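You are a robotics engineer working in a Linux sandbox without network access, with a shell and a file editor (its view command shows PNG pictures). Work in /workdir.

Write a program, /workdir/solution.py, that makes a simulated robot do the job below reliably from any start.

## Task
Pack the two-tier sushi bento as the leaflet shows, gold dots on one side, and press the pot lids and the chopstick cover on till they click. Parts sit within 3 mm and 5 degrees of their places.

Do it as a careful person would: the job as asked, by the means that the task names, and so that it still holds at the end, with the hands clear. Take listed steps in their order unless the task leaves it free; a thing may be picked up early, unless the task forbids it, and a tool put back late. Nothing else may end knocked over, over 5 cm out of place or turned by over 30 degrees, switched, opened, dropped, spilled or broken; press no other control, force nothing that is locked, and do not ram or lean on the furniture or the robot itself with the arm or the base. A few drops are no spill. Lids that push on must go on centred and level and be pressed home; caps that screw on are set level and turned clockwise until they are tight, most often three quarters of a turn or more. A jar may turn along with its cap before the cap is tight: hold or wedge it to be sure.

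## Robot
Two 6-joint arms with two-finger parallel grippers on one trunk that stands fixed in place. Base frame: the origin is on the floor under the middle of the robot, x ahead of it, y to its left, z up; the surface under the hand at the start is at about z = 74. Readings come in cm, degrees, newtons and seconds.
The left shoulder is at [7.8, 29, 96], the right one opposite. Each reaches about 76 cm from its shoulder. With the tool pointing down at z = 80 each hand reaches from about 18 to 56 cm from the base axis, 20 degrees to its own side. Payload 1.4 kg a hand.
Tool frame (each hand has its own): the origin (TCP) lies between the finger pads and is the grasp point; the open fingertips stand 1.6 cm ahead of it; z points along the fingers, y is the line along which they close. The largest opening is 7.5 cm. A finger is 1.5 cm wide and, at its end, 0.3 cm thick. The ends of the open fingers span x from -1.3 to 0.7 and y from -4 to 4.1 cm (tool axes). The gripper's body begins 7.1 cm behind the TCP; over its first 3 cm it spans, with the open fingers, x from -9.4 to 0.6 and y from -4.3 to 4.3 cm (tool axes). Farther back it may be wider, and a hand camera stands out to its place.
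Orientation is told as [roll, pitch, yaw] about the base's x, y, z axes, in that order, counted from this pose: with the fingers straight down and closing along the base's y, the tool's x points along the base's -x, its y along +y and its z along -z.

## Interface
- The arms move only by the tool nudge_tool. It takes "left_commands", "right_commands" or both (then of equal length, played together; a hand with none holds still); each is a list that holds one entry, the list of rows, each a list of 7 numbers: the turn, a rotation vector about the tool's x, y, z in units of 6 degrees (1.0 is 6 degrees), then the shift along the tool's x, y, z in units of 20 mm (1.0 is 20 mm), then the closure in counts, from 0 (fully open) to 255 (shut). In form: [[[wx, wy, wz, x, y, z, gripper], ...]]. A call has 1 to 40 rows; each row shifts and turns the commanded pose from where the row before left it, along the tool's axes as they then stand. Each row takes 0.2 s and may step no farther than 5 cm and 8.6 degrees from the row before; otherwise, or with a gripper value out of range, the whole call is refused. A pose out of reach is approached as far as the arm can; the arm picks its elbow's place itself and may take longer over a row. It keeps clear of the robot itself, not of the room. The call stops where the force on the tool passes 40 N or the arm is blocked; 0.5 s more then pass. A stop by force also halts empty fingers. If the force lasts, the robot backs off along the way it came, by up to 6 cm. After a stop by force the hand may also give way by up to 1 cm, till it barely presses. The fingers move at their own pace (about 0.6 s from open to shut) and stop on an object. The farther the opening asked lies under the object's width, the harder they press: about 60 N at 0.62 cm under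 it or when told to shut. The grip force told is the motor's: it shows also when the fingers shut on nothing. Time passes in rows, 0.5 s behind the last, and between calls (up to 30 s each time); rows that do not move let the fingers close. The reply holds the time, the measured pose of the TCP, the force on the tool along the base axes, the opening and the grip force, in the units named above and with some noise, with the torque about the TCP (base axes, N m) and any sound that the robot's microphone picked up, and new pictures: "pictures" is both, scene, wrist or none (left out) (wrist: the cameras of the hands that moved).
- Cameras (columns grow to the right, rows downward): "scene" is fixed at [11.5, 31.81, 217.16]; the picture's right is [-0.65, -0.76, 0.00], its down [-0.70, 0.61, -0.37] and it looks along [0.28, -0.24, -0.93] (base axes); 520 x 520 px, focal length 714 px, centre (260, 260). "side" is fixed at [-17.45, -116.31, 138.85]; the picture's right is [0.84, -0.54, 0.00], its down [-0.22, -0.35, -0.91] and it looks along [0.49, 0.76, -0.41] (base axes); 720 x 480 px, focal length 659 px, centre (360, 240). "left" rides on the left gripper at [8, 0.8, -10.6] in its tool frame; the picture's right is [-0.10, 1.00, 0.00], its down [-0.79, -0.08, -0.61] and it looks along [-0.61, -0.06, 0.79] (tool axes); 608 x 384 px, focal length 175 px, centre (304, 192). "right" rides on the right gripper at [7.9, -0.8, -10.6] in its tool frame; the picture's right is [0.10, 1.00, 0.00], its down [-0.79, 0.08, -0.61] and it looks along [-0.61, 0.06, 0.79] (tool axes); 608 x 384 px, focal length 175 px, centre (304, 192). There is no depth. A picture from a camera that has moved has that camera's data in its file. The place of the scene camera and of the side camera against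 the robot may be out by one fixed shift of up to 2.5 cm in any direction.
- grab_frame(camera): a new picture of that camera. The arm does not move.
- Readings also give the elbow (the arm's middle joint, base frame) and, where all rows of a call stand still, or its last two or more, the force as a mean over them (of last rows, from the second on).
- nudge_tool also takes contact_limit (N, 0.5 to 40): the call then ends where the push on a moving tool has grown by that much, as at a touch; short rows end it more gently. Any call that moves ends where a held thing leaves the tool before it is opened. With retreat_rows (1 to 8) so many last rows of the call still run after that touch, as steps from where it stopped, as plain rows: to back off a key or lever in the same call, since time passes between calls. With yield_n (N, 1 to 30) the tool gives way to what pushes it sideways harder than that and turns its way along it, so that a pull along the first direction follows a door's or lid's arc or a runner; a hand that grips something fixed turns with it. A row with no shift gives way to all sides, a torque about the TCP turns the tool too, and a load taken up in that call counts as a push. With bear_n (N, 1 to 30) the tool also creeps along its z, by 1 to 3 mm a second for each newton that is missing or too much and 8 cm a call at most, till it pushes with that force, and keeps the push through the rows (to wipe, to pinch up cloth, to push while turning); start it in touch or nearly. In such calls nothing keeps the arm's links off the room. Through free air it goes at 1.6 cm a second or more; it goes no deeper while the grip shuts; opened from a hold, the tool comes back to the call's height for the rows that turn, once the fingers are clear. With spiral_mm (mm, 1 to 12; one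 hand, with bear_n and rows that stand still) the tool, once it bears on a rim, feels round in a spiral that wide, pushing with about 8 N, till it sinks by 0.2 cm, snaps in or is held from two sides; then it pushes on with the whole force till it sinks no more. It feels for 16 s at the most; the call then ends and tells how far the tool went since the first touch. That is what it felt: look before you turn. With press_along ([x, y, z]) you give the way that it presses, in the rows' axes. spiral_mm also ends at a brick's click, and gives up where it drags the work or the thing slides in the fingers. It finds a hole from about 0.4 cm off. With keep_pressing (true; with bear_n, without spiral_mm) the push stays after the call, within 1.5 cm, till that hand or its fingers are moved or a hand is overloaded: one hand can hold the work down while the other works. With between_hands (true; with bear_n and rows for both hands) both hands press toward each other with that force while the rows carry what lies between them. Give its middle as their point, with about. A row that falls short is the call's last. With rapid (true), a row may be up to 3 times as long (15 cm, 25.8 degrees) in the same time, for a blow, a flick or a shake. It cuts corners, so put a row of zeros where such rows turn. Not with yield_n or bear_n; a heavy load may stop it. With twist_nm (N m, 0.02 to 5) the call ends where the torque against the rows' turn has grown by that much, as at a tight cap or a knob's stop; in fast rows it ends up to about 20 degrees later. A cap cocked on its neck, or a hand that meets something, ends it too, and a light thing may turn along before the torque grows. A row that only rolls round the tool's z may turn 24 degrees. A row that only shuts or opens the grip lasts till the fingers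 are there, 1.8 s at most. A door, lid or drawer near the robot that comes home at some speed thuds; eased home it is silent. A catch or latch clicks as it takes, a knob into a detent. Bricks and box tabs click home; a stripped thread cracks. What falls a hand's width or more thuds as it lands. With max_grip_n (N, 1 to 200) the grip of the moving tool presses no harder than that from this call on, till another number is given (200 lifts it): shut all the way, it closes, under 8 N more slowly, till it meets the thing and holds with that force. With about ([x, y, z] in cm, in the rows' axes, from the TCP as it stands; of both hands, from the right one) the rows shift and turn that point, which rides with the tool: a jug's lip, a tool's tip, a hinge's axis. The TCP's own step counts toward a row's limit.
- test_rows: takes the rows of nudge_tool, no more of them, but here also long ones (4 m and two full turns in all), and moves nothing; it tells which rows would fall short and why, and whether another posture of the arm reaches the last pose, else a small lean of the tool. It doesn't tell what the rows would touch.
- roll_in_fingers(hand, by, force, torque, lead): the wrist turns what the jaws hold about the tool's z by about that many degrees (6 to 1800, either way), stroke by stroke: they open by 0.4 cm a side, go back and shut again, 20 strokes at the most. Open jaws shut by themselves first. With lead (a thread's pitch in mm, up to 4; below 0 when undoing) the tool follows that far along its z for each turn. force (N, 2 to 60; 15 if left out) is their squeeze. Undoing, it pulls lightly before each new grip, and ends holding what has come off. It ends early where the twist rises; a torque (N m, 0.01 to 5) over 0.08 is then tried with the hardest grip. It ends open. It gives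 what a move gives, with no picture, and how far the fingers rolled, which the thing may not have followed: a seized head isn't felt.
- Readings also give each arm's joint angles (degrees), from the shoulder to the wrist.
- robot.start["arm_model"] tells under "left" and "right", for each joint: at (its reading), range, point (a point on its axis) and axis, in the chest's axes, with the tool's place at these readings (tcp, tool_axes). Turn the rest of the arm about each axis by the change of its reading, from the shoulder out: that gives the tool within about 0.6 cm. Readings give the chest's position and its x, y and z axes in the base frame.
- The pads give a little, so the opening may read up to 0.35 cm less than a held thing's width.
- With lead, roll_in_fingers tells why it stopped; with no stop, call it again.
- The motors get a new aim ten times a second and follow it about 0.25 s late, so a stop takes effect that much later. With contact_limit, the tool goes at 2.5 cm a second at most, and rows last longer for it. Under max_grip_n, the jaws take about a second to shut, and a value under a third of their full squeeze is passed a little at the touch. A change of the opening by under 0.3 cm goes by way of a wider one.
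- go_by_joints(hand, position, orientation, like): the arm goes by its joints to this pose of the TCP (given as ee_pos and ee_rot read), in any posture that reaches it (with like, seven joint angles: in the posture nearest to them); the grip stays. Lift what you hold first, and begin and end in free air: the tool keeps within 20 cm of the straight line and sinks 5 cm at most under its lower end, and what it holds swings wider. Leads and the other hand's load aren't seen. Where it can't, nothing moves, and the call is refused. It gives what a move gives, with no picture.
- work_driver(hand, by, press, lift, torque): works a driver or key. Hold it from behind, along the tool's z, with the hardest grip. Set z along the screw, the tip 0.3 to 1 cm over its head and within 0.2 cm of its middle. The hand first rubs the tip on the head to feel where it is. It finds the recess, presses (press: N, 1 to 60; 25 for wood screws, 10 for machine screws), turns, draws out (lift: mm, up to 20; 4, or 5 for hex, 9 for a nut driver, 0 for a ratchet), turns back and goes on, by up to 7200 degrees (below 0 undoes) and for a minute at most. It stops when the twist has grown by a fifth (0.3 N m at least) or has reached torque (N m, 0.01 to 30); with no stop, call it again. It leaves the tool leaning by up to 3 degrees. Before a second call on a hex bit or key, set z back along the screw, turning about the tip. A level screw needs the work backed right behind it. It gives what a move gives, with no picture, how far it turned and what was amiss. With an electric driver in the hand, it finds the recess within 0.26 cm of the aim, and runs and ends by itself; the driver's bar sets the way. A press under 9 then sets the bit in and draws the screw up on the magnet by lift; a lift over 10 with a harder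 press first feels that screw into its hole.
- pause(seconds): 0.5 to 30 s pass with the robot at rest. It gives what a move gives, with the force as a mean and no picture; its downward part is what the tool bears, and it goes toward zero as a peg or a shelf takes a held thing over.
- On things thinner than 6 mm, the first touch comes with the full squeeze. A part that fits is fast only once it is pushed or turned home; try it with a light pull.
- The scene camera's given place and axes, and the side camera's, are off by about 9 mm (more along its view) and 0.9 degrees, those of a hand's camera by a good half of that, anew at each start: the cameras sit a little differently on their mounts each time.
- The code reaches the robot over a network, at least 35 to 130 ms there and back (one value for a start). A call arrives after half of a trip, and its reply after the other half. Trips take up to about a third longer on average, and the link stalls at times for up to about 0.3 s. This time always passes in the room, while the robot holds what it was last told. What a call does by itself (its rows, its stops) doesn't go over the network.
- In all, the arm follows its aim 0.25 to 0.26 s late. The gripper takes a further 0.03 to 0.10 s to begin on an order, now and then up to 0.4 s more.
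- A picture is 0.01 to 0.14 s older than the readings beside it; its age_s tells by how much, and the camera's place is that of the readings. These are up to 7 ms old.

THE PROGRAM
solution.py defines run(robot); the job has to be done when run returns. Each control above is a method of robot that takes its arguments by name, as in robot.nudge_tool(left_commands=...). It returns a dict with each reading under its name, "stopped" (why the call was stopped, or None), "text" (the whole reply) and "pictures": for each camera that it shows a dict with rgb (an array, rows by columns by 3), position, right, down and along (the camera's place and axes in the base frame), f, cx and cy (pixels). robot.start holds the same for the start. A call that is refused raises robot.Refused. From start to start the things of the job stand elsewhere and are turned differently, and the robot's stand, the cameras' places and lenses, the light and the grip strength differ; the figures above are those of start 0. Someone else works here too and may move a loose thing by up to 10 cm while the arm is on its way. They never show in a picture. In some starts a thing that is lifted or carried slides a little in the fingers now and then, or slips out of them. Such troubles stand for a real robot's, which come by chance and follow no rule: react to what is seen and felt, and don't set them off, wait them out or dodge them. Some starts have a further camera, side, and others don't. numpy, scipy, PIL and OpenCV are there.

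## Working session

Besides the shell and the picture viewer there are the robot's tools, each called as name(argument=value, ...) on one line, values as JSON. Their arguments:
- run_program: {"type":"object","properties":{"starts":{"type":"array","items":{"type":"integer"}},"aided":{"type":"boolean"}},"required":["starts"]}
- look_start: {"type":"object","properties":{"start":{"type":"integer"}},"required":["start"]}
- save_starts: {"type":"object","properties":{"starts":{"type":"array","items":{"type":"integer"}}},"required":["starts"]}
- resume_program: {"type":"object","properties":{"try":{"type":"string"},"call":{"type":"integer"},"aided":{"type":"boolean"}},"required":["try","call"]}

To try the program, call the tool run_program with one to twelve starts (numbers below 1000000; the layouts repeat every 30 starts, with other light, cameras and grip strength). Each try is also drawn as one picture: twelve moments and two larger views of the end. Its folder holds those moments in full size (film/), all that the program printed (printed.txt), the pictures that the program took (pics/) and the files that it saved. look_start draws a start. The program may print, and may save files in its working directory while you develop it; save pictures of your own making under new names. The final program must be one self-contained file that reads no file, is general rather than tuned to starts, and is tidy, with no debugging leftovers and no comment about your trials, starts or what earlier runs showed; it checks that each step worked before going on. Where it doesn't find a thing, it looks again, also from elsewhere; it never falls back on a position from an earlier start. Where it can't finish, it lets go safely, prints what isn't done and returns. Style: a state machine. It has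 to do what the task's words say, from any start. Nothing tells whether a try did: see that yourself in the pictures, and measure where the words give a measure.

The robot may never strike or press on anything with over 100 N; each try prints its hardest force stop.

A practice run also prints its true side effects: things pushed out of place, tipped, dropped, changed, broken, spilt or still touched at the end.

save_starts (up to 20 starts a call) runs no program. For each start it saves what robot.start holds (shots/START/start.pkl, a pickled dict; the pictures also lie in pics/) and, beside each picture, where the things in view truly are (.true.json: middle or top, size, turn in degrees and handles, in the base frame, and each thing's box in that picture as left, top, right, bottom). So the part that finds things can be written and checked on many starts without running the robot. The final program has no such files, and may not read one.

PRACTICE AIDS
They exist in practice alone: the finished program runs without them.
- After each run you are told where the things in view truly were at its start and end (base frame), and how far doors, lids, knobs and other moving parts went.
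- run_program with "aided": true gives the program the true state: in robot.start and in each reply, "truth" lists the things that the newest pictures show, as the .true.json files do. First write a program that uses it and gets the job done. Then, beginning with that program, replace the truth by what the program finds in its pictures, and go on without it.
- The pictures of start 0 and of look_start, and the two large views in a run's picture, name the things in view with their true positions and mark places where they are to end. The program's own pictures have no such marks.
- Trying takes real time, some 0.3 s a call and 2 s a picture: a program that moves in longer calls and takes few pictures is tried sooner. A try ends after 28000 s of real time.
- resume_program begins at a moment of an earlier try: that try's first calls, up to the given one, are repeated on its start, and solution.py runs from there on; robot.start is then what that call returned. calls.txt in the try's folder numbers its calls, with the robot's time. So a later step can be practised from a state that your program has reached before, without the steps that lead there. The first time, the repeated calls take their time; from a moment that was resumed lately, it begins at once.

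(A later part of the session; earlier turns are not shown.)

```bash
cd /workdir && ls && wc -l m/*.py dev.py src/*.py && cat m/a_geometry.py m/b_parts.py
```

```text
bak
build.py
col1.py
col2.py
dev.py
fing.py
fit0.py
fit1.py
fit2.py
hand1.py
hyst.py
kin0.py
kin1.py
kin2.py
kin3.py
leaf.py
leaf2.py
leaf3.py
leaf4.py
leaf5.py
leaf6.py
leaf7.py
lib.py
m
meas0.py
meas1.py
meas1b.py
meas2.py
meas3.py
meas4.py
meas5.py
meas6.py
pics
rep.py
runs
shots
solution.py
src
start0
t1.py
util.py
v
  235 m/a_geometry.py
  168 m/b_parts.py
  268 m/c_vision.py
  235 m/d_world.py
  115 m/e_arm.py
   77 m/f_sight.py
  212 m/g_space.py
   42 dev.py
   54 src/ex1.py
   45 src/ex2.py
   47 src/ex3.py
   25 src/ex4.py
    8 src/ex5.py
   31 src/ex6.py
   96 src/exlib.py
   11 src/t_survey.py
 1669 total
"""Packs the two-tier sushi bento as the leaflet shows.

The program keeps a model of the table: every part has a pose with an uncertainty, and so have the
arms' joint errors and the cameras' mounts. Each picture corrects that model through the outlines of
the parts. A state machine takes the leaflet's steps in order; for each one it looks, plans a grasp,
carries the part, aligns it by sight, sets it in and checks the result.

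Lengths are in cm and angles in degrees, but for rotation vectors, which are in radians.
"""
import copy
import math
from collections import namedtuple
from enum import Enum, auto
from functools import lru_cache

import cv2
import numpy as np
from scipy.spatial import ConvexHull
from scipy.spatial.transform import Rotation

TABLE = 74.0
DEG = math.pi / 180
UP = np.array([0.0, 0.0, 1.0])


# ---------------------------------------------------------------------------------------- poses

def shift(x=0.0, y=0.0, z=0.0):
    pose = np.eye(4)
    pose[:3, 3] = x, y, z
    return pose


def turn(axis, degrees):
    """The pose that turns about 'x', 'y' or 'z'; an array of angles gives an array of poses."""
    angle = np.radians(degrees)
    i, j = {'x': (1, 2), 'y': (2, 0), 'z': (0, 1)}[axis]
    pose = np.tile(np.eye(4), np.shape(angle) + (1, 1))
    pose[..., i, i] = pose[..., j, j] = np.cos(angle)
    pose[..., j, i] = np.sin(angle)
    pose[..., i, j] = -np.sin(angle)
    return pose


def upright(x, y, z, yaw=0.0):
    return shift(x, y, z) @ turn('z', yaw)


def pose_of(step):
    """The pose of a step: a shift followed by a rotation vector."""
    pose = shift(*step[:3])
    pose[:3, :3] = cv2.Rodrigues(np.array(step[3:], float))[0]
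    return pose


def step_of(pose):
    return np.r_[pose[:3, 3], Rotation.from_matrix(pose[:3, :3]).as_rotvec()]


def inverse(pose):
    result = np.zeros_like(pose)
    result[..., :3, :3] = np.swapaxes(pose[..., :3, :3], -1, -2)
    result[..., :3, 3:] = -result[..., :3, :3] @ pose[..., :3, 3:]
    result[..., 3, 3] = 1
    return result


def place(pose, points):
    """Points given in the pose's frame, in the frame that the pose is given in."""
    return points @ np.swapaxes(pose[..., :3, :3], -1, -2) + pose[..., None, :3, 3]


def adjoint(pose):
    """Carries a small step from the pose's own axes to the outer ones."""
    result = np.zeros((6, 6))
    result[:3, :3] = result[3:, 3:] = pose[:3, :3]
    result[:3, 3:] = np.cross(pose[:3, 3], pose[:3, :3].T).T
    return result


def yaw_of(pose):
    return math.degrees(math.atan2(pose[1, 0] - pose[0, 1], pose[0, 0] + pose[1, 1]))


def lean_of(pose):
    return math.degrees(math.acos(np.clip(pose[2, 2], -1, 1)))


def wrap(angle, period=360):
    return (angle + period / 2) % period - period / 2


def norm(vectors):
    return np.linalg.norm(vectors, axis=-1)


def spread(along, up, lean, yaw):
    """Standard deviations of a pose: sideways, upward, in lean and in yaw."""
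    return np.array([along, along, up, lean * DEG, lean * DEG, yaw * DEG])


# ----------------------------------------------------------------------------------- kinematics

DOWN = turn('y', 180)
SHOULDER_OUT, SHOULDER_HEIGHT = 2.0, 96.0
UPPER_ARM, FOREARM, WRIST = 26.4, 25.224, 7.39
HAND = np.array([4.4, 0.0, 16.64])
JOINT_LOW, JOINT_HIGH = np.array([-110, -60, 5, -72, -86, -117]), np.array([110, 116, 150, 100.5, 86, 117])
JOINT_SPARE = np.array([0, 2, 9, 2, 5, 5])


def forward(foot, q):
    """The tool's pose at joint angles q, and the step that a turn of each joint gives."""
    links = [(shift(*foot, SHOULDER_HEIGHT), 'z', q[0]), (shift(SHOULDER_OUT), 'y', q[1]),
             (shift(z=UPPER_ARM), 'y', q[2]), (shift(z=FOREARM), 'y', q[3]),
             (shift(z=WRIST) @ DOWN, 'x', q[4]), (np.eye(4), 'z', q[5])]
    pose, twists = np.eye(4), []
    for link, axis, angle in links:
        pose = pose @ link @ turn(axis, angle)
        direction = pose[:3, 'xyz'.index(axis)]
        twists.append(np.r_[np.cross(pose[:3, 3], direction), direction])
    return pose @ DOWN @ shift(*HAND), np.array(twists).T


def backward(foot, pose):
    """The joint angles for a pose of the tool, or for an array of poses; out of reach, the elbow is straight."""
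    wrist = pose[..., :3, 3] - pose[..., :3, :3] @ HAND
    dx, dy = wrist[..., 0] - foot[0], wrist[..., 1] - foot[1]
    azimuth = np.degrees(np.arctan2(dy, dx))
    local = turn('z', -azimuth) @ pose
    tilt = np.degrees(np.arctan2(local[..., 0, 2], -local[..., 2, 2]))
    side = np.degrees(np.arcsin(np.clip(local[..., 1, 2], -1, 1)))
    rest = turn('x', -side) @ turn('y', tilt) @ local @ DOWN
    spin = np.degrees(np.arctan2(rest[..., 1, 0], rest[..., 0, 0]))
    out = np.hypot(dx, dy) - SHOULDER_OUT - WRIST * np.sin(tilt * DEG)
    up = wrist[..., 2] - SHOULDER_HEIGHT + WRIST * np.cos(tilt * DEG)
    elbow = np.arccos(np.clip((out ** 2 + up ** 2 - UPPER_ARM ** 2 - FOREARM ** 2) / (2 * UPPER_ARM * FOREARM), -1, 1))
    shoulder = np.arctan2(out, up) - np.arctan2(FOREARM * np.sin(elbow), UPPER_ARM + FOREARM * np.cos(elbow))
    return np.stack([azimuth, shoulder / DEG, elbow / DEG, 180 - tilt - (shoulder + elbow) / DEG, side, spin], -1)


def strain(q):
    """How awkward joint angles are: infinite near their limits."""
    cost = (np.maximum(50 - q[..., 2], 0) / 30) ** 2 + (q[..., 4] / 45) ** 2 + (q[..., 5] / 110) ** 4
    return np.where(((q > JOINT_LOW + JOINT_SPARE) & (q < JOINT_HIGH - JOINT_SPARE)).all(-1), cost, np.inf)


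# --------------------------------------------------------------------------------------- solids

class Solid:
    """The convex hull of some points."""

    def __init__(self, points):
        hull = ConvexHull(points)
        self.points = hull.points[hull.vertices]
        self.centre = self.points.mean(0)
        self.planes = np.unique(hull.equations.round(5) + 0.0, axis=0)
        edges = [(np.delete(corners, k), face, other)
                 for face, corners in enumerate(hull.simplices) for k, other in enumerate(hull.neighbors[face])
                 if face < other and hull.equations[face, :3] @ hull.equations[other, :3] < 0.99999]
        self.edges = np.array([hull.points[ends] for ends, _, _ in edges])
        self.sides = np.array([hull.equations[[face, other]] for _, face, other in edges])

    def silhouette(self, eye):
        facing = self.sides[..., :3] @ eye + self.sides[..., 3] > 0
        return self.edges[facing[:, 0] != facing[:, 1]]

    def hides(self, eye, points, margin):
        """Which of the points it covers, seen from the eye."""
        start = self.planes[:, :3] @ eye + self.planes[:, 3] - margin
        slope = (points - eye) @ self.planes[:, :3].T
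        crossing = -start / np.where(np.abs(slope) < 1e-9, 1e-9, slope)
        enter = np.where(slope < 0, crossing, 0).max(1)
        return enter < np.where(slope < 0, 1, crossing).min(1).clip(max=1)


class Body:
    """Several solids as one, with points along their edges."""

    def __init__(self, solids):
        edges = np.vstack([solid.edges for solid in solids])
        points = np.vstack([np.linspace(a, b, 2 + int(norm(b - a) / 0.4)) for a, b in edges])
        self.points = points[np.unique((points / 0.15).round(), axis=0, return_index=True)[1]]
        self.corners = np.vstack([solid.points for solid in solids])
        self.planes = np.vstack([solid.planes for solid in solids])
        self.starts = np.cumsum([0] + [len(solid.planes) for solid in solids[:-1]])
        self.low, self.high = self.corners.min(0), self.corners.max(0)

    def distance(self, points, reach):
        """The distance of the nearest point, up to reach; below zero inside."""
        near = points[((points > self.low - reach) & (points < self.high + reach)).all(1)]
        if not len(near):
            return reach
        sides = near @ self.planes[:, :3].T + self.planes[:, 3]
        return min(reach, np.maximum.reduceat(sides, self.starts, axis=1).min())

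    def gap(self, other, relative, reach):
        """The gap, up to reach, to another body that has this pose in the body's frame."""
        corners = place(relative, other.corners)
        if (corners.min(0) > self.high + reach).any() or (corners.max(0) < self.low - reach).any():
            return reach
        return min(self.distance(place(relative, other.points), reach),
                   other.distance(place(inverse(relative), self.points), reach))


def rectangle(length, width, x=0.0, y=0.0):
    return np.array([[-1, -1], [1, -1], [1, 1], [-1, 1]]) * [length / 2, width / 2] + [x, y]


def circle(radius, x=0.0, y=0.0, corners=24):
    angle = np.arange(corners) * 2 * math.pi / corners
    return np.c_[np.cos(angle), np.sin(angle)] * radius * (1 + 3.3 / corners ** 2) + [x, y]


def rounded(polygon, radius, corners=16):
    """A convex polygon grown by a radius."""
    points = (np.asarray(polygon)[:, None] + circle(radius, corners=corners)).reshape(-1, 2)
    return points[ConvexHull(points).vertices]


def layers(*levels):
    """The solid through outlines at several heights."""
    return Solid(np.vstack([np.c_[outline, np.full(len(outline), z)] for outline, z in levels]))


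def prism(outline, bottom, top):
    return layers((outline, bottom), (outline, top))


def box(xs, ys, zs):
    return Solid(np.array([[x, y, z] for x in xs for y in ys for z in zs], float))


def moved(solid, pose):
    return Solid(place(pose, solid.points))


# ---------------------------------------------------------------------------------------- parts

# An outline is a solid whose silhouette shows these colours inside, between two heights.
Outline = namedtuple('Outline', 'solid colours low high', defaults=(-99, 99))
# A patch is a piece of a part's ground plan, less a hole, that shows these colours at these
# heights (or, if not wanted, does not).
Patch = namedtuple('Patch', 'colours heights area hole wanted', defaults=(None, True))
# A mark is some points that show these colours, unless the part is turned round; they face this way.
Mark = namedtuple('Mark', 'colours points facing')
# A grip is the point between the fingertips, the heading of the hand (across the line along which
# it closes), the part's width there and how unwelcome the grip is.
Grip = namedtuple('Grip', 'point heading width cost', defaults=(0.0,))


class Kind:
    """What a part looks like and how it is held. Its origin is the middle of its underside; period is
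    the turn that leaves it as it was, 0 for a round part; squeeze is the grip force for it."""

    def __init__(self, name, period, blocks, outlines, patches, grips=(), squeeze=15, mark=None):
        self.name, self.period, self.blocks, self.outlines, self.patches = name, period, blocks, outlines, patches
        self.grips, self.squeeze, self.mark = grips, squeeze, mark
        self.body = Body(blocks)
        self.plan = self.body.corners[ConvexHull(self.body.corners[:, :2]).vertices, :2]
        self.radius, self.height = norm(self.plan).max(), self.body.high[2]
        self.turns = turn('z', np.arange(0, 360, period or 15))


BLACK, RED, WOOD = ('black', 'glare'), ('red', 'pink'), ('table', 'bamboo', 'rice')
RICE, WRAP = ('rice', 'cream', 'bamboo', 'white'), ('cream', 'rice', 'bamboo', 'carrot', 'avocado')
TIER_PLAN = rounded(rectangle(19.8, 13.3), 0.1, 8)
WALL, FLOOR, FOOT, TIER_HEIGHT = 0.25, 0.3, 0.6, 4.2
SLOT_X, CELL_X, ROW_Y = 3.25, 6.5, 2.8
PLATE_TOP, CRADLE_BED, CRADLE_Y = 0.9, 1.3, 1.15


def plain(colours, plan, heights):
    """The patches of a part of one colour."""
    return [Patch(colours, heights, plan), Patch(colours, heights, rounded(plan, 1.2), rounded(plan, 0.2), False)]


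def tier_kind(name, colours, base):
    top, middle = base + TIER_HEIGHT, base + TIER_HEIGHT / 2 + 0.05
    blocks = [prism(rectangle(20, WALL, y=side * (6.75 - WALL / 2)), base, top) for side in (-1, 1)]
    blocks += [prism(rectangle(WALL, 13.5, x=side * (10 - WALL / 2)), base, top) for side in (-1, 1)]
    blocks.append(prism(rectangle(19.3, 12.8), 0, base + FLOOR))
    side = shift(0, -6.75, middle) @ turn('x', 90)
    outlines = [Outline(prism(TIER_PLAN, base, top), colours, top - 0.1),
                Outline(moved(prism(circle(0.87), 0, 0.06), side), ('gold',))]
    grips = [Grip((x, y, top - 1.0), heading, WALL, 0.08 * x * x)
             for x in (0, -2, 2, -5, 5, -7, 7) for y in (-6.62, 6.62) for heading in (0, 180)]
    grips += [Grip((x, y, top - 1.0), heading, WALL, 0.5 + 0.08 * y * y)
              for x in (-9.87, 9.87) for y in (0, -2, 2, -4, 4) for heading in (90, 270)]
    dot = Mark(('gold',), place(side, np.c_[circle(0.4, corners=8), np.zeros(8)]), np.array([0, -1.0, 0]))
    return Kind(name, 360, blocks, outlines, plain(colours, TIER_PLAN, (base, top)), grips, 45, dot)


def lid_kind():
    plate = prism(TIER_PLAN, FOOT, PLATE_TOP)
    blocks = [plate, prism(rectangle(19.3, 12.8), 0, FOOT)]
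    for side in (-1, 1):
        blocks.append(prism(rectangle(0.3, 4.0, x=side * 8.9), PLATE_TOP, 2.5))
        blocks += [prism(rectangle(1.4, width, side * 6.0, y), PLATE_TOP, 2.5)
                   for y, width in ((-1.85, 0.3), (0, 1.2), (1.85, 0.3))]
    grips = [Grip((6.0, 0, 2.2), heading, 4.0) for heading in (0, 180)]
    grips += [Grip((8.9, 0, 2.2), heading, 0.3, 0.5) for heading in (90, 270)]
    return Kind('lid', 180, blocks, [Outline(plate, BLACK, PLATE_TOP - 0.1)], plain(BLACK, TIER_PLAN, (PLATE_TOP,)),
                grips, 45)


def cover_kind():
    plan = rectangle(19, 4.7)
    body = prism(plan, 0, 1.8)
    grips = [Grip((x, 0, 1.5), 0, 4.7, 0.08 * x * x) for x in (0, -2, 2, -4, 4, -6, 6)]
    return Kind('chopstick cover', 180, [body], [Outline(body, RED, 1.7)], plain(RED, plan, (0, 1.8)), grips, 25)


def divider_kind():
    plan = rectangle(12.5, 0.3)
    body = prism(plan, 0, 3.1)
    patches = [Patch(('green',), (1.3, 2.7), plan)]
    grips = [Grip((x, 0, 2.4), 0, 0.3, 0.08 * x * x) for x in (0, -2, 2, -4, 4)]
    return Kind('divider', 180, [body], [Outline(body, ('green',))], patches, grips, 20)


def maki_kind(filling):
    outlines = [Outline(prism(circle(1.68), 2.59, 2.6), RICE), Outline(prism(circle(1.8), 0, 2.6), ('nori',), high=2.4)]
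    patches = [Patch((filling,), (2.6,), circle(0.45)), Patch(RICE, (2.6,), circle(1.5), circle(0.95))]
    return Kind(filling + ' maki', 0, [prism(circle(1.8, corners=12), 0, 2.6)], outlines, patches,
                [Grip((0, 0, 1.8), 0, 3.6)], 8)


def roll_kind():
    section = circle(1, corners=16) * [1.7, 1.5]
    levels = [(section * scale, side * y) for side in (-1, 1) for y, scale in ((4.2, 1), (4.5, 0.8))]
    body = moved(layers(*levels), shift(z=1.5) @ turn('x', 90))
    grips = [Grip((0, y, 1.6), 90, 3.4, 0.15 * y * y) for y in (0, -1.5, 1.5, -3, 3)]
    return Kind('rice paper roll', 180, [body], [Outline(body, WRAP)], plain(WRAP, rectangle(3.0, 8.6), (1.8,)), grips, 8)


def ball_kind():
    corners = [[-1.6, -1.5], [1.6, -1.5], [0, 1.5]]
    plan, face, band = rounded(corners, 0.9), rounded(corners, 0.65), rectangle(1.8, 2.0, y=-1.4)
    body = layers((face, 0), (plan, 0.3), (plan, 2.3), (face, 2.6))
    outlines = [Outline(body, ('rice', 'cream'), 0.5), Outline(prism(band, 2.6, 2.62), ('nori', 'black'))]
    patches = [Patch(RICE, (2.6,), face, rounded(band, 0.2)), Patch(('nori', 'black'), (2.6,), rectangle(1.4, 1.5, y=-1.3))]
    grips = [Grip((0, 0, 1.8), heading, 4.8) for heading in (0, 180)]
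    grips += [Grip((side * 0.35, -0.84, 1.8), side * 62 + half, 4.65, 0.5) for side in (-1, 1) for half in (0, 180)]
    return Kind('rice ball', 360, [prism(rounded(corners, 0.9, 8), 0, 2.6)], outlines, patches, grips, 8)


def chopstick_kind():
    plan = np.array([[-8.5, -0.3], [5.6, -0.3], [8.5, -0.13], [8.5, 0.13], [5.6, 0.3], [-8.5, 0.3]])
    grips = [Grip((x - 0.5, 0, 0.95), heading, 0.6, 0.08 * x * x) for x in (0, -2, 2) for heading in (0, 180)]
    butt = Mark(WOOD, np.array([[x, y, 0.6] for x in (-8.1, -7.8) for y in (-0.24, 0.24)]), UP)
    return Kind('chopstick', 360, [prism(plan, 0, 0.6)], [Outline(prism(plan, 0.59, 0.6), WOOD)],
                plain(WOOD, plan, (0.6,)), grips, 20, butt)


def round_kind(name, colours, radius, height, grip_height):
    body = prism(circle(radius), 0, height)
    return Kind(name, 0, [prism(circle(radius, corners=12), 0, height)], [Outline(body, colours, 0.5)],
                plain(colours, circle(radius), (height,)), [Grip((0, 0, grip_height), 0, 2 * radius)])


def leaflet_kind():
    """The leaflet leans back on a prop; only its margins are plain white."""
    def strip(colours, length, width, x, up, wanted=True):
        return Patch(colours, (max(up, 0) * 0.866,), rectangle(length, width, x, up * 0.5 - 7.5), None, wanted)

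    body = Solid(np.array([[x, y, z] for x in (-21.3, 21.3) for y, z in ((-7.5, 0), (7.5, 26.5), (9, 0))]))
    patches = [strip(('white',), 41, 0.5, 0, up) for up in (0.8, 29.2)]
    patches += [strip(('white',), 41, 1.0, 0, up, False) for up in (-2.5, 32)]
    patches += [strip(('white',), 1.5, 2.0, x, 20, False) for x in (-23, 23)]
    return Kind('leaflet', 360, [body], [], patches)


BLACK_TIER, RED_TIER = tier_kind('black tier', BLACK, 0), tier_kind('red tier', RED, FOOT)
LID, COVER, DIVIDER, CHOPSTICK, LEAFLET = lid_kind(), cover_kind(), divider_kind(), chopstick_kind(), leaflet_kind()
MAKI = {filling: maki_kind(filling) for filling in ('carrot', 'avocado', 'cabbage')}
ROLL, BALL = roll_kind(), ball_kind()
CHILLI_POT = round_kind('chilli pot', RED, 1.68, 2.2, 1.9)
PEANUT_POT = round_kind('peanut pot', ('gold',), 1.68, 2.2, 1.9)
POT_LID = round_kind('pot lid', ('white',), 1.95, 1.1, 1.3)


# ------------------------------------------------------------------------------------- the hand

WIDEST, PINCH = 7.5, 0.6
# The edges of a finger as its camera sees them, with y counted outward from the gripping face.
FINGER_BACK = np.array([[0.6, 0.26, 1.62], [0.61, 0.75, -1.19], [0.62, 2.2, -4.66]])
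FINGER_FACE = np.array([[0.05, 0.02, 1.52], [-0.52, 0.04, 1.52], [-1.75, 0.02, 0.08], [-4.48, 0.21, -2.88]])


@lru_cache(maxsize=None)
def hand_body(opening):
    """The fingers, the gripper, the wrist and the camera, in the tool's frame."""
    sections = [(-0.55, 0.27, 1.6), (-2.9, 0.75, -1.2), (-6.0, 2.2, -4.7), (-8.0, 2.6, -7.0)]
    blocks = []
    for side in (-1, 1):
        levels = [(rectangle(0.6 - x, thick, (0.6 + x) / 2, side * (opening + thick) / 2), z) for x, thick, z in sections]
        blocks += [layers(*levels[:2]), layers(*levels[1:])]
    half = max(4.3, opening / 2 + 2.6)
    blocks += [box((-9.4, 0.9), (-half, half), (-10.1, -6.9)), prism(circle(3.5, -4.4, corners=6), -17, -10),
               prism(circle(6.5, -4.4, corners=6), -27, -16),
               layers((rectangle(1.6, 4.0, 8.4), -9.9), (rectangle(3.6, 4.0, 8.8), -11.3), (rectangle(11, 4.0, 4.5), -13.6))]
    return Body(blocks)
```

```bash
cd /workdir && cat m/c_vision.py m/d_world.py
```

```text
# -------------------------------------------------------------------------------------- colours

# For each colour, in a picture balanced to white paper and to the table's brightness: the mean and
# the spread of log brightness, of log red over green and of log green over blue, and how common it is.
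COLOURS = {
    'table': (4.65, 0.22, 0.23, 0.35, 0.05, 0.06, 30),
    'sheen': (4.88, 0.12, 0.10, 0.13, 0.04, 0.05, 3),
    'black': (3.60, 0.02, -0.01, 0.45, 0.05, 0.05, 5),
    'glare': (4.50, 0.0, -0.01, 0.35, 0.035, 0.035, 1),
    'red': (4.70, 0.98, 0.12, 0.35, 0.20, 0.09, 4),
    'pink': (5.00, 0.52, 0.03, 0.25, 0.16, 0.05, 0.5),
    'green': (4.35, -0.27, 0.78, 0.35, 0.09, 0.17, 1),
    'nori': (3.78, -0.01, 0.18, 0.30, 0.08, 0.09, 0.5),
    'rice': (5.18, 0.10, 0.23, 0.16, 0.045, 0.06, 1),
    'cream': (5.25, 0.02, 0.11, 0.20, 0.04, 0.04, 1),
    'white': (5.22, 0.0, 0.0, 0.24, 0.025, 0.025, 5),
    'gold': (4.85, 0.27, 0.92, 0.35, 0.09, 0.22, 0.5),
    'bamboo': (5.15, 0.19, 0.33, 0.20, 0.045, 0.07, 1),
    'carrot': (5.28, 0.50, 0.70, 0.17, 0.12, 0.20, 0.3),
    'avocado': (5.13, -0.21, 0.72, 0.16, 0.08, 0.22, 0.3),
    'cabbage': (5.15, 0.95, -0.66, 0.18, 0.30, 0.24, 0.3),
}
TABLE_LEVEL, SHADES = 85.0, 64


def tones(rgb):
    logs = np.log(rgb + 10.0)
    return np.stack([logs.max(-1), logs[..., 0] - logs[..., 1], logs[..., 1] - logs[..., 2]], -1)


def colour_table():
    """How likely each colour is, for each cell of a grid over the square roots of r, g and b."""
    levels = ((np.arange(SHADES) + 0.5) * 18 / SHADES) ** 2
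    grid = tones(np.stack(np.meshgrid(levels, levels, levels, indexing='ij'), -1).reshape(-1, 3))
    odds = {name: share / np.prod(sigma) * (1 + (((grid - (a, b, c)) / sigma) ** 2).sum(1) / 8) ** -5.5
            for name, (a, b, c, *sigma, share) in COLOURS.items()}
    total = sum(odds.values()) + 0.5
    return {name: (value / total).astype(np.float32) for name, value in odds.items()}


COLOUR_TABLE = colour_table()


def colour_gain(pictures):
    """The gains that make a camera show white things grey and the table at its usual brightness."""
    pixels = np.vstack([cv2.blur(picture['rgb'], (3, 3))[::3, ::3].reshape(-1, 3) for picture in pictures])
    pixels = pixels[pixels.max(1) < 245].astype(np.float32)
    cast, bins = np.log((pixels[:, :2] + 1) / (pixels[:, 1:] + 1)), np.arange(-0.12, 0.2, 0.005)
    counts = np.histogram2d(*cast.T, bins, weights=pixels[:, 1] ** 4)[0]
    red, blue = bins[list(np.unravel_index(cv2.GaussianBlur(counts, (0, 0), 2).argmax(), counts.shape))] + 0.0025
    gain = np.exp([-red, 0, blue])
    table = np.abs(tones(pixels * gain)[:, 1:] - COLOURS['table'][1:3]).max(1) < 0.06
    return (gain * TABLE_LEVEL / np.median(pixels[table & (pixels[:, 1] > 30), 1])).astype(np.float32)


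def balanced(rgb, gain):
    """The picture with these gains; a channel that is overexposed is at least as bright as the others."""
    result = rgb.astype(np.float32) * gain
    return np.where(rgb > 248, result.max(2, keepdims=True), result)


def sample(image, pixels, outside=0.0):
    pixels = np.clip(pixels, -1000, 5000).astype(np.float32)
    return cv2.remap(image, pixels[..., 0], pixels[..., 1], cv2.INTER_LINEAR, borderValue=outside)


class View:
    """A picture. pose is where its camera was; clear is 1 where the gripper is not in the way."""

    def __init__(self, picture, gain, pose):
        self.rgb = cv2.GaussianBlur(balanced(picture['rgb'], gain), (0, 0), 0.5)
        self.focal = picture['f']
        self.centre = np.array([picture['cx'], picture['cy']]) - 0.5
        self.pose = pose
        self.clear = np.zeros(self.rgb.shape[:2], np.float32)
        self.clear[2:-2, 2:-2] = 1
        shade = np.minimum(np.sqrt(self.rgb) * (SHADES / 18), SHADES - 1).astype(np.int32)
        self.cell = (shade[..., 0] * SHADES + shade[..., 1]) * SHADES + shade[..., 2]
        self.maps = {}

    def shows(self, colours):
        """How likely each pixel is to have one of the colours."""
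        if colours not in self.maps:
            self.maps[colours] = sum(COLOUR_TABLE[name][self.cell] for name in colours)
            if colours == WOOD:
                self.maps[colours] *= self.stands_out()
        return self.maps[colours]

    def stands_out(self):
        """How much yellower and lighter than its surroundings a narrow thing is at each pixel."""
        light = np.log(np.clip(self.rgb @ np.float32([0.5, 1, -0.5]), 0, None) + 10)
        size = 27 if self.focal < 400 else 11
        return np.clip(cv2.morphologyEx(light, cv2.MORPH_TOPHAT, np.ones((size, size), np.uint8)) * 5 - 0.5, 0, 1)

    def pixels(self, points):
        """The pixels of points given in the camera's frame."""
        return points[..., :2] / np.maximum(points[..., 2:], 1e-3) * self.focal + self.centre

    def project(self, points):
        return self.pixels(place(inverse(self.pose), points))

    def without(self, parts):
        """The view with these parts hidden."""
        view = copy.copy(self)
        view.clear = self.clear.copy()
        for part in parts:
            points = place(inverse(self.pose) @ part.world(), part.kind.body.corners)
            if points[:, 2].max() > 2:
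                view.cover(np.c_[points[:, :2], np.maximum(points[:, 2], 1)], 0)
        return view

    def cover(self, points, grow):
        """Marks the hull of these points, given in the camera's frame, as hidden."""
        hull = cv2.convexHull(np.clip(self.pixels(points), -3000, 3000).round().astype(np.int32))
        cv2.fillConvexPoly(self.clear, hull, 0)
        cv2.polylines(self.clear, [hull], True, 0, 2 * grow + 1)


# ------------------------------------------------------------------------------ fitting outlines

Fit = namedtuple('Fit', 'step information seen share')
EDGE_NOISE, EDGE_BIAS = 0.6, 0.2


def outline_points(view, outline, relative):
    """Points along a silhouette, a few pixels apart, and for each the way along it, outside on its right."""
    eye = inverse(relative)[:3, 3]
    edges = outline.solid.silhouette(eye)
    height = edges[:, :, 2].mean(1)
    edges = edges[(height >= outline.low) & (height <= outline.high)]
    start, along = edges[:, 0], edges[:, 1] - edges[:, 0]
    across = np.cross(start - eye, along)
    spans = norm(across) / (norm(start - eye) * norm(start + along - eye)) * view.focal
    marks = np.r_[0, np.cumsum(spans)]
    at = np.arange(1.0, marks[-1], max(2.5, marks[-1] / 160))
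    k = np.searchsorted(marks, at) - 1
    side = np.sign(((start - outline.solid.centre) * across).sum(1))
    return start[k] + along[k] * ((at - marks[k]) / spans[k])[:, None], along[k] * side[k, None]


def find_edges(view, colours, pixels, normals, reach):
    """Along each normal, how far off the colours end, and how sure that is."""
    offsets = np.arange(-reach - 2.5, reach + 2.6, 0.5)
    lines = pixels[:, None] + normals[:, None] * offsets[:, None]
    rgb, member = sample(view.rgb, lines), sample(view.shows(colours), lines)
    change = rgb[:, 7:-3] - rgb[:, 3:-7]
    if colours in (BLACK, RED):
        change -= 0.75 * change.mean(2, keepdims=True)
    slope, offsets = norm(change), offsets[5:-5]
    member = (member[:, :-2] + member[:, 1:-1] + member[:, 2:]) / 3
    peak = slope >= cv2.dilate(slope, np.ones((1, 3), np.uint8))
    sure = peak * slope / (slope + 10) * np.clip(1.5 * member[:, :-8], 0, 1) * (1 - 0.8 * member[:, 8:])
    sure *= cv2.erode(sample(view.clear, lines), np.ones((1, 7), np.uint8))[:, 5:-5] > 0.99
    best = (sure * np.exp(-0.5 * (offsets / reach) ** 2)).argmax(1)
    rows = np.arange(len(best))
    weight = np.clip(slope - 0.6 * slope[rows, best, None], 0, None) + 1e-6
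    weight *= np.abs(offsets - offsets[best, None]) <= 1.5
    return (weight * offsets).sum(1) / weight.sum(1), np.clip(3 * sure[rows, best] - 0.3, 0, 1)


def pixel_jacobian(view, relative, points, normals):
    """How far each point moves along its normal for a step of the part in its own axes."""
    seen = place(relative, points)
    gradient = np.c_[normals, -(normals * seen[:, :2]).sum(1) / seen[:, 2]] * view.focal / seen[:, 2:]
    gradient = gradient @ relative[:3, :3]
    return np.c_[gradient, np.cross(points, gradient)]


def fit_outlines(view, contours, relative, prior, start, reaches):
    """Moves a part, from relative @ pose_of(start) in the camera's frame, till its outlines lie on the
    picture's edges. contours(pose) gives the colours, points and directions of each visible outline;
    prior is the covariance of the step. The edges of one outline may share a small bias."""
    step, stiffness = start, np.linalg.inv(prior)
    for reach in reaches:
        pose, found = relative @ pose_of(step), []
        for colours, points, along in contours(pose):
            pixels = view.pixels(place(pose, points))
            keep = (place(pose, points)[:, 2] > 2) & (sample(view.clear, pixels[None])[0] > 0.99)
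            if keep.sum() < 3:
                continue
            points, pixels = points[keep], pixels[keep]
            normals = np.cross(place(pose, points), along[keep] @ pose[:3, :3].T)[:, :2]
            normals /= norm(normals)[:, None]
            offset, sure = find_edges(view, colours, pixels, normals, reach)
            angle = np.arctan2(normals[:, 1], normals[:, 0])[:, None]
            bias = np.c_[np.cos(angle * [0, 1, 2]), np.sin(angle * [1, 2])] * EDGE_BIAS
            found.append((points, normals, pixels + normals * offset[:, None], sure, bias))
        if not found:
            return Fit(step, np.zeros((6, 6)), 0, 0.0)
        for scale in (reach / 2, reach / 3, reach / 4):
            pose = relative @ pose_of(step)
            information, pull, hits = np.zeros((6, 6)), np.zeros(6), []
            for points, normals, targets, sure, bias in found:
                miss = ((targets - view.pixels(place(pose, points))) * normals).sum(1)
                weight = sure / (1 + (miss / max(scale, 0.7)) ** 2) ** 2 / EDGE_NOISE ** 2
                columns = np.c_[pixel_jacobian(view, pose, points, normals), miss]
                shared = (bias.T * weight) @ columns
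                sums = (columns.T * weight) @ columns - shared.T @ np.linalg.solve(
                    (bias.T * weight) @ bias + np.eye(5), shared)
                information += sums[:6, :6]
                pull += sums[:6, 6]
                hits.append(sure * (np.abs(miss) < 1.2))
            step = step_of(pose_of(step) @ pose_of(np.linalg.solve(information + stiffness, pull - stiffness @ step)))
    hits = np.concatenate(hits)
    return Fit(step, information, len(hits), hits.mean())


# ------------------------------------------------------------------------------ searching the table

Hit = namedtuple('Hit', 'score x y yaw')


def ground_map(views, colours, heights, xs, ys):
    """For a grid over the table, how much each cell shows the colours at all these heights, and
    whether it was seen; the views count the more the finer they are."""
    total, weights = 0.0, 1e-9
    for view in views:
        member, weight = 1.0, 1.0
        for z in heights:
            origin = place(inverse(view.pose), np.array([[0, 0, z]]))[0].astype(np.float32)
            axes = view.pose[:3, :3].astype(np.float32)
            points = origin + xs[None, :, None] * axes[0] + ys[:, None, None] * axes[1]
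            pixels = view.pixels(points)
            member = np.minimum(member, sample(view.shows(colours), pixels))
            weight = np.minimum(weight, sample(view.clear, pixels))
        weight = weight * view.focal ** 2 * (view.pose[2, 3] - z) / norm(points) ** 3
        total, weights = total + member * weight, weights + weight
    seen = np.minimum(weights / 8, 1)
    return (total / weights * seen).astype(np.float32), seen.astype(np.float32)


def stencil(patch, yaw, cell, half):
    """A patch, turned, as a filter on the grid."""
    mask = np.zeros((2 * half + 1, 2 * half + 1), np.uint8).repeat(4, 0).repeat(4, 1)
    for polygon, value in ((patch.area, 255), (patch.hole, 0)):
        if polygon is not None:
            corners = (polygon @ turn('z', yaw)[:2, :2].T / cell + half) * 4 + 1.5
            cv2.fillPoly(mask, [(corners * 16).round().astype(np.int32)], value, shift=4)
    mask = cv2.resize(mask.astype(np.float32), None, fx=0.25, fy=0.25, interpolation=cv2.INTER_AREA)
    return mask / mask.sum()


def search(views, kind, floor, low, high, yaws=None, count=1):
    """The best places for a part that stands at this height with its middle between low and high."""
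    size = max(norm(patch.area).max() for patch in kind.patches)
    cell = 0.45 if size > 10 else 0.22
    half = math.ceil(size / cell) + 1
    xs, ys = (np.arange(a - half * cell, b + (half + 1) * cell, cell, np.float32) for a, b in zip(low, high))
    maps = [ground_map(views, patch.colours, [floor + z for z in patch.heights], xs, ys) for patch in kind.patches]
    if yaws is None:
        yaws = np.arange(0, kind.period or 1, 50 / size)
    best, best_yaw = 0.0, 0.0
    for yaw in yaws:
        score = 1.0
        for patch, (member, seen) in zip(kind.patches, maps):
            mask = stencil(patch, yaw, cell, half)
            member, seen = (cv2.matchTemplate(image, mask, cv2.TM_CCORR) for image in (member, seen))
            score = score * (member if patch.wanted else seen - member) / np.maximum(seen, 0.6)
        best, best_yaw = np.maximum(score, best), np.where(score > best, yaw, best_yaw)
    hits = []
    for _ in range(count):
        row, column = np.unravel_index(best.argmax(), best.shape)
        hits.append(Hit(float(best[row, column]), float(xs[column + half]), float(ys[row + half]), best_yaw[row, column]))
        taken = rounded(kind.plan, 1.0) @ turn('z', hits[-1].yaw)[:2, :2].T / cell + (column, row)
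        cv2.fillPoly(best, [taken.round().astype(np.int32)], 0)
    return hits


# ------------------------------------------------------------------------------ the world model

def frame(node):
    return node.world() if node else np.eye(4)


class Node:
    """Something with an uncertain pose in the frame of its parent."""

    def __init__(self, model, parent, pose, sigma):
        self.model, self.parent, self.pose = model, parent, pose
        self.span = model.add(self, sigma)

    def world(self):
        return frame(self.parent) @ self.pose

    def jacobian(self):
        """The step, in the world's axes, that each unknown of the model gives this node."""
        result = self.parent.jacobian() if self.parent else np.zeros((6, len(self.model.covariance)))
        result[:, self.span] += self.own_jacobian()
        return result

    def own_jacobian(self):
        return adjoint(self.world())

    def correct(self, change):
        self.pose = self.pose @ pose_of(change)

    def put(self, parent, pose, sigma):
        """Forgets what was known, and takes this pose in the world, fixed to this parent."""
        self.parent = parent
        self.pose = inverse(frame(parent)) @ pose
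        self.model.forget(self.span, sigma)


class Part(Node):
    def __init__(self, model, kind, pose, sigma):
        super().__init__(model, None, pose, sigma)
        self.kind, self.facing = kind, 0.0
        model.parts.append(self)

    def __str__(self):
        return self.kind.name

    def spin(self, degrees):
        """Turns its own axes about their z."""
        self.pose = self.pose @ turn('z', degrees)
        change, covariance = adjoint(turn('z', -degrees)), self.model.covariance
        covariance[self.span] = change @ covariance[self.span]
        covariance[:, self.span] = covariance[:, self.span] @ change.T


class Tool(Node):
    """A hand's true pose. Its joints are off by a fixed amount, by sag and by their play, yet the
    fingertips are read nearly right in the middle of the arm's range."""

    OFFSET = [0.1, 1, 1, 3.5, 3, 5]
    SAG = [0.4, 0.4, 0.4, 0.4]
    PLAY = [0.3, 0.15, 0.15, 0.2, 0.2, 0.3]

    def __init__(self, model, foot):
        stand = Node(model, None, shift(*foot, SHOULDER_HEIGHT), spread(1.5, 0.7, 0.8, 1.2))
        super().__init__(model, stand, np.eye(4), self.OFFSET + self.SAG + self.PLAY)
        self.foot, self.errors = foot, np.zeros(self.span.stop - self.span.start)
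        self.reading = self.angles = self.twists = None
        self.read(shift(foot[0] + 35, foot[1], TABLE + 6) @ DOWN)
        model.absorb(self, None, Fit(np.zeros(6), np.diag([10.0] * 3 + [0.0] * 3), 0, 0))

    def mixing(self, q):
        """How the errors add up at the joints."""
        forearm, hand = np.sin(np.cumsum(q[1:4])[1:] * DEG)
        levers = [np.sin(q[1] * DEG) + forearm - 1.4, 2 * (forearm - 0.9), 2 * hand, 2 * np.sin(q[4] * DEG)]
        return np.c_[np.eye(6), np.eye(6)[:, 1:5] * levers, np.eye(6)]

    def read(self, pose):
        """Takes a new reading; the joints that have moved lie anywhere in their play again."""
        angles = backward(self.foot, pose)
        travel = np.full(6, 99.0) if self.angles is None else np.abs(angles - self.angles)
        kept = np.exp(-travel / 1.0 - travel.max() / 10)
        self.errors[-6:] *= kept
        self.model.fade(slice(self.span.stop - 6, self.span.stop), kept, self.PLAY)
        self.reading, self.angles = pose, angles
        self.correct(0.0)

    def correct(self, change):
        self.errors += change
        true, twists = forward((0, 0), self.angles + self.mixing(self.angles) @ self.errors)
        lower = shift(z=-SHOULDER_HEIGHT)
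        self.pose = lower @ true @ inverse(forward(self.foot, self.angles)[0]) @ self.reading
        self.twists = adjoint(lower) @ twists @ self.mixing(self.angles) * DEG

    def own_jacobian(self):
        return adjoint(self.parent.world()) @ self.twists

    def angles_for(self, poses):
        """About what the joints read with the tool truly at these poses."""
        return backward((0, 0), shift(z=SHOULDER_HEIGHT) @ inverse(self.parent.world()) @ poses) - self.errors[:6]

    def reading_for(self, pose):
        angles = self.angles_for(pose)
        return forward(self.foot, angles - self.mixing(angles)[:, 6:] @ self.errors[6:])[0]

    def pose_at(self, angles):
        true = forward((0, 0), angles + self.mixing(angles) @ self.errors)[0]
        return self.parent.world() @ shift(z=-SHOULDER_HEIGHT) @ true


class Model:
    """All nodes with their joint covariance: a Kalman filter over poses."""

    def __init__(self):
        self.nodes, self.parts = [], []
        self.covariance = np.zeros((0, 0))

    def add(self, node, sigma):
        span = slice(len(self.covariance), len(self.covariance) + len(sigma))
        self.covariance = np.pad(self.covariance, (0, len(sigma)))
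        self.nodes.append(node)
        self.forget(span, sigma)
        return span

    def fade(self, span, kept, sigma):
        self.covariance[span] *= kept[:, None]
        self.covariance[:, span] *= kept
        self.covariance[span, span] += np.diag((1 - kept ** 2) * np.square(sigma))

    def forget(self, span, sigma):
        self.fade(span, np.zeros(len(sigma)), sigma)

    def hand_over(self, node, parent):
        """Fixes a node to another parent, keeping what is known of its pose."""
        pose, jacobian, _ = self.relation(node, parent)
        self.covariance[node.span] = jacobian @ self.covariance
        self.covariance[:, node.span] = self.covariance @ jacobian.T
        node.parent, node.pose = parent, pose

    def loosen(self, node, sigma):
        self.covariance[node.span, node.span] += np.diag(np.square(sigma))

    def relation(self, node, other):
        """The node's pose in the other's frame, its jacobian in the node's axes and its covariance."""
        pose = node.world()
        jacobian = adjoint(inverse(pose)) @ (node.jacobian() - (other.jacobian() if other else 0))
        return inverse(frame(other)) @ pose, jacobian, jacobian @ self.covariance @ jacobian.T + 1e-9 * np.eye(6)

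    def absorb(self, node, other, fit):
        """Corrects all nodes by a fit of this node in the other's frame."""
        relative, jacobian, prior = self.relation(node, other)
        gain = self.covariance @ jacobian.T @ np.linalg.inv(prior)
        target = relative @ pose_of(fit.step)
        for _ in range(2):
            change = gain @ step_of(inverse(node.world()) @ frame(other) @ target)
            for each in self.nodes:
                if change[each.span].any():
                    each.correct(change[each.span])
        self.covariance -= gain @ (prior - np.linalg.inv(np.linalg.inv(prior) + fit.information)) @ gain.T
        self.covariance = (self.covariance + self.covariance.T) / 2

    def visible(self, part, eye, points):
        """Which points of a part's outline the other parts leave free; all in the world's frame."""
        free = np.ones(len(points), bool)
        middle = points.mean(0)
        size, sight = norm(points - middle).max(), (middle - eye) / norm(middle - eye)
        for other in self.parts:
            if other is part:
                continue
            pose = other.world()
            if norm(np.cross(pose[:3, 3] - eye, sight)) > size + other.kind.radius + other.kind.height:
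                continue
            local = place(inverse(pose), np.vstack([eye, points + (eye - points) / norm(eye - points)[:, None] * 0.4]))
            for block in other.kind.blocks:
                free &= ~block.hides(local[0], local[1:], 0.12)
        return free

    def fit(self, view, camera, part, start, reaches):
        """Fits the part's outlines in a view."""
        relative, _, prior = self.relation(part, camera)
        view.pose = camera.world()

        def contours(pose):
            for outline in part.kind.outlines:
                points, along = outline_points(view, outline, pose)
                if len(points) > 2:
                    free = self.visible(part, view.pose[:3, 3], place(view.pose @ pose, points))
                    yield outline.colours, points[free], along[free]

        return fit_outlines(view, contours, relative, prior, start, reaches)


# ------------------------------------------------------------------------------------ the hands

def finger_edges(width):
    """Points on the edges of both fingers in the tool's frame, and the way along them."""
    points, along = [], []
    for side in (-1, 1):
        for line, sense in ((FINGER_BACK, -side), (FINGER_FACE, side)):
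            line = (line + [0, width / 2, 0]) * [1, side, 1]
            for a, b in zip(line, line[1:]):
                count = max(3, int(norm(b - a) / 0.15))
                points += [a + (b - a) * (k + 0.5) / count for k in range(count)]
                along += [(b - a) * sense] * count
    return np.array(points), np.array(along)


def hide_gripper(view, tool, width):
    """Marks the gripper in a hand camera's view; tool is the tool's pose in the camera's frame."""
    mirror = -np.sign(inverse(tool)[1, 3])
    for side in (-1, 1):
        finger = np.vstack([FINGER_BACK, FINGER_FACE, [[0.6, 2.6, -7], [-7, 0.4, -5.5], [-7, 2.6, -7]]])
        for piece in ([0, 1, 3, 4, 5], [1, 2, 5, 6, 7, 8, 9]):
            view.cover(place(tool, (finger[piece] + [0, width / 2, 0]) * [1, side, 1]), 2)
    view.cover(place(tool, np.array([[0.7, mirror * (y - width / 2), z] for y in (-2.6, 3.6) for z in (-5.6, -8)])), 2)
    view.cover(place(tool, np.array([[0.7, y, z] for y in (-4.6, 4.6) for z in (-6.9, -13)])), 2)


def fit_fingers(model, pictures, gain, camera, width):
    """Finds a hand camera's mount from the fingers, which stay sharp in the mean of its pictures."""
    view = View(dict(pictures[0], rgb=np.mean([picture['rgb'] for picture in pictures], 0)), gain, camera.world())
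    light = np.log(cv2.GaussianBlur(view.rgb.mean(2), (0, 0), 1.2) + 15)
    view.maps['finger',] = np.clip((cv2.dilate(light, np.ones((9, 9), np.uint8)) - light) * 5, 0, 1)
    relative, _, prior = model.relation(camera.parent, camera)
    points, along = finger_edges(width)
    seen = place(relative, points[::3])
    normals = np.cross(seen, along[::3] @ relative[:3, :3].T)[:, :2]
    normals *= 3 / norm(normals)[:, None]
    shifts = np.mgrid[-1.2:1.21:0.12, -1.2:1.21:0.12, -2.2:2.21:0.2].reshape(3, -1).T
    pixels = view.pixels(seen + shifts[:, None])
    contrast = np.clip(sample(light, pixels + normals) - sample(light, pixels - normals), -0.3, 0.3).mean(1)
    start = np.r_[shifts[contrast.argmax()] @ relative[:3, :3], 0, 0, 0]
    fit = fit_outlines(view, lambda pose: [(('finger',), points, along)], relative, prior, start, (4, 3, 2, 2))
    if fit.share > 0.5:
        model.absorb(camera.parent, camera, fit)
    return fit.share > 0.5
```

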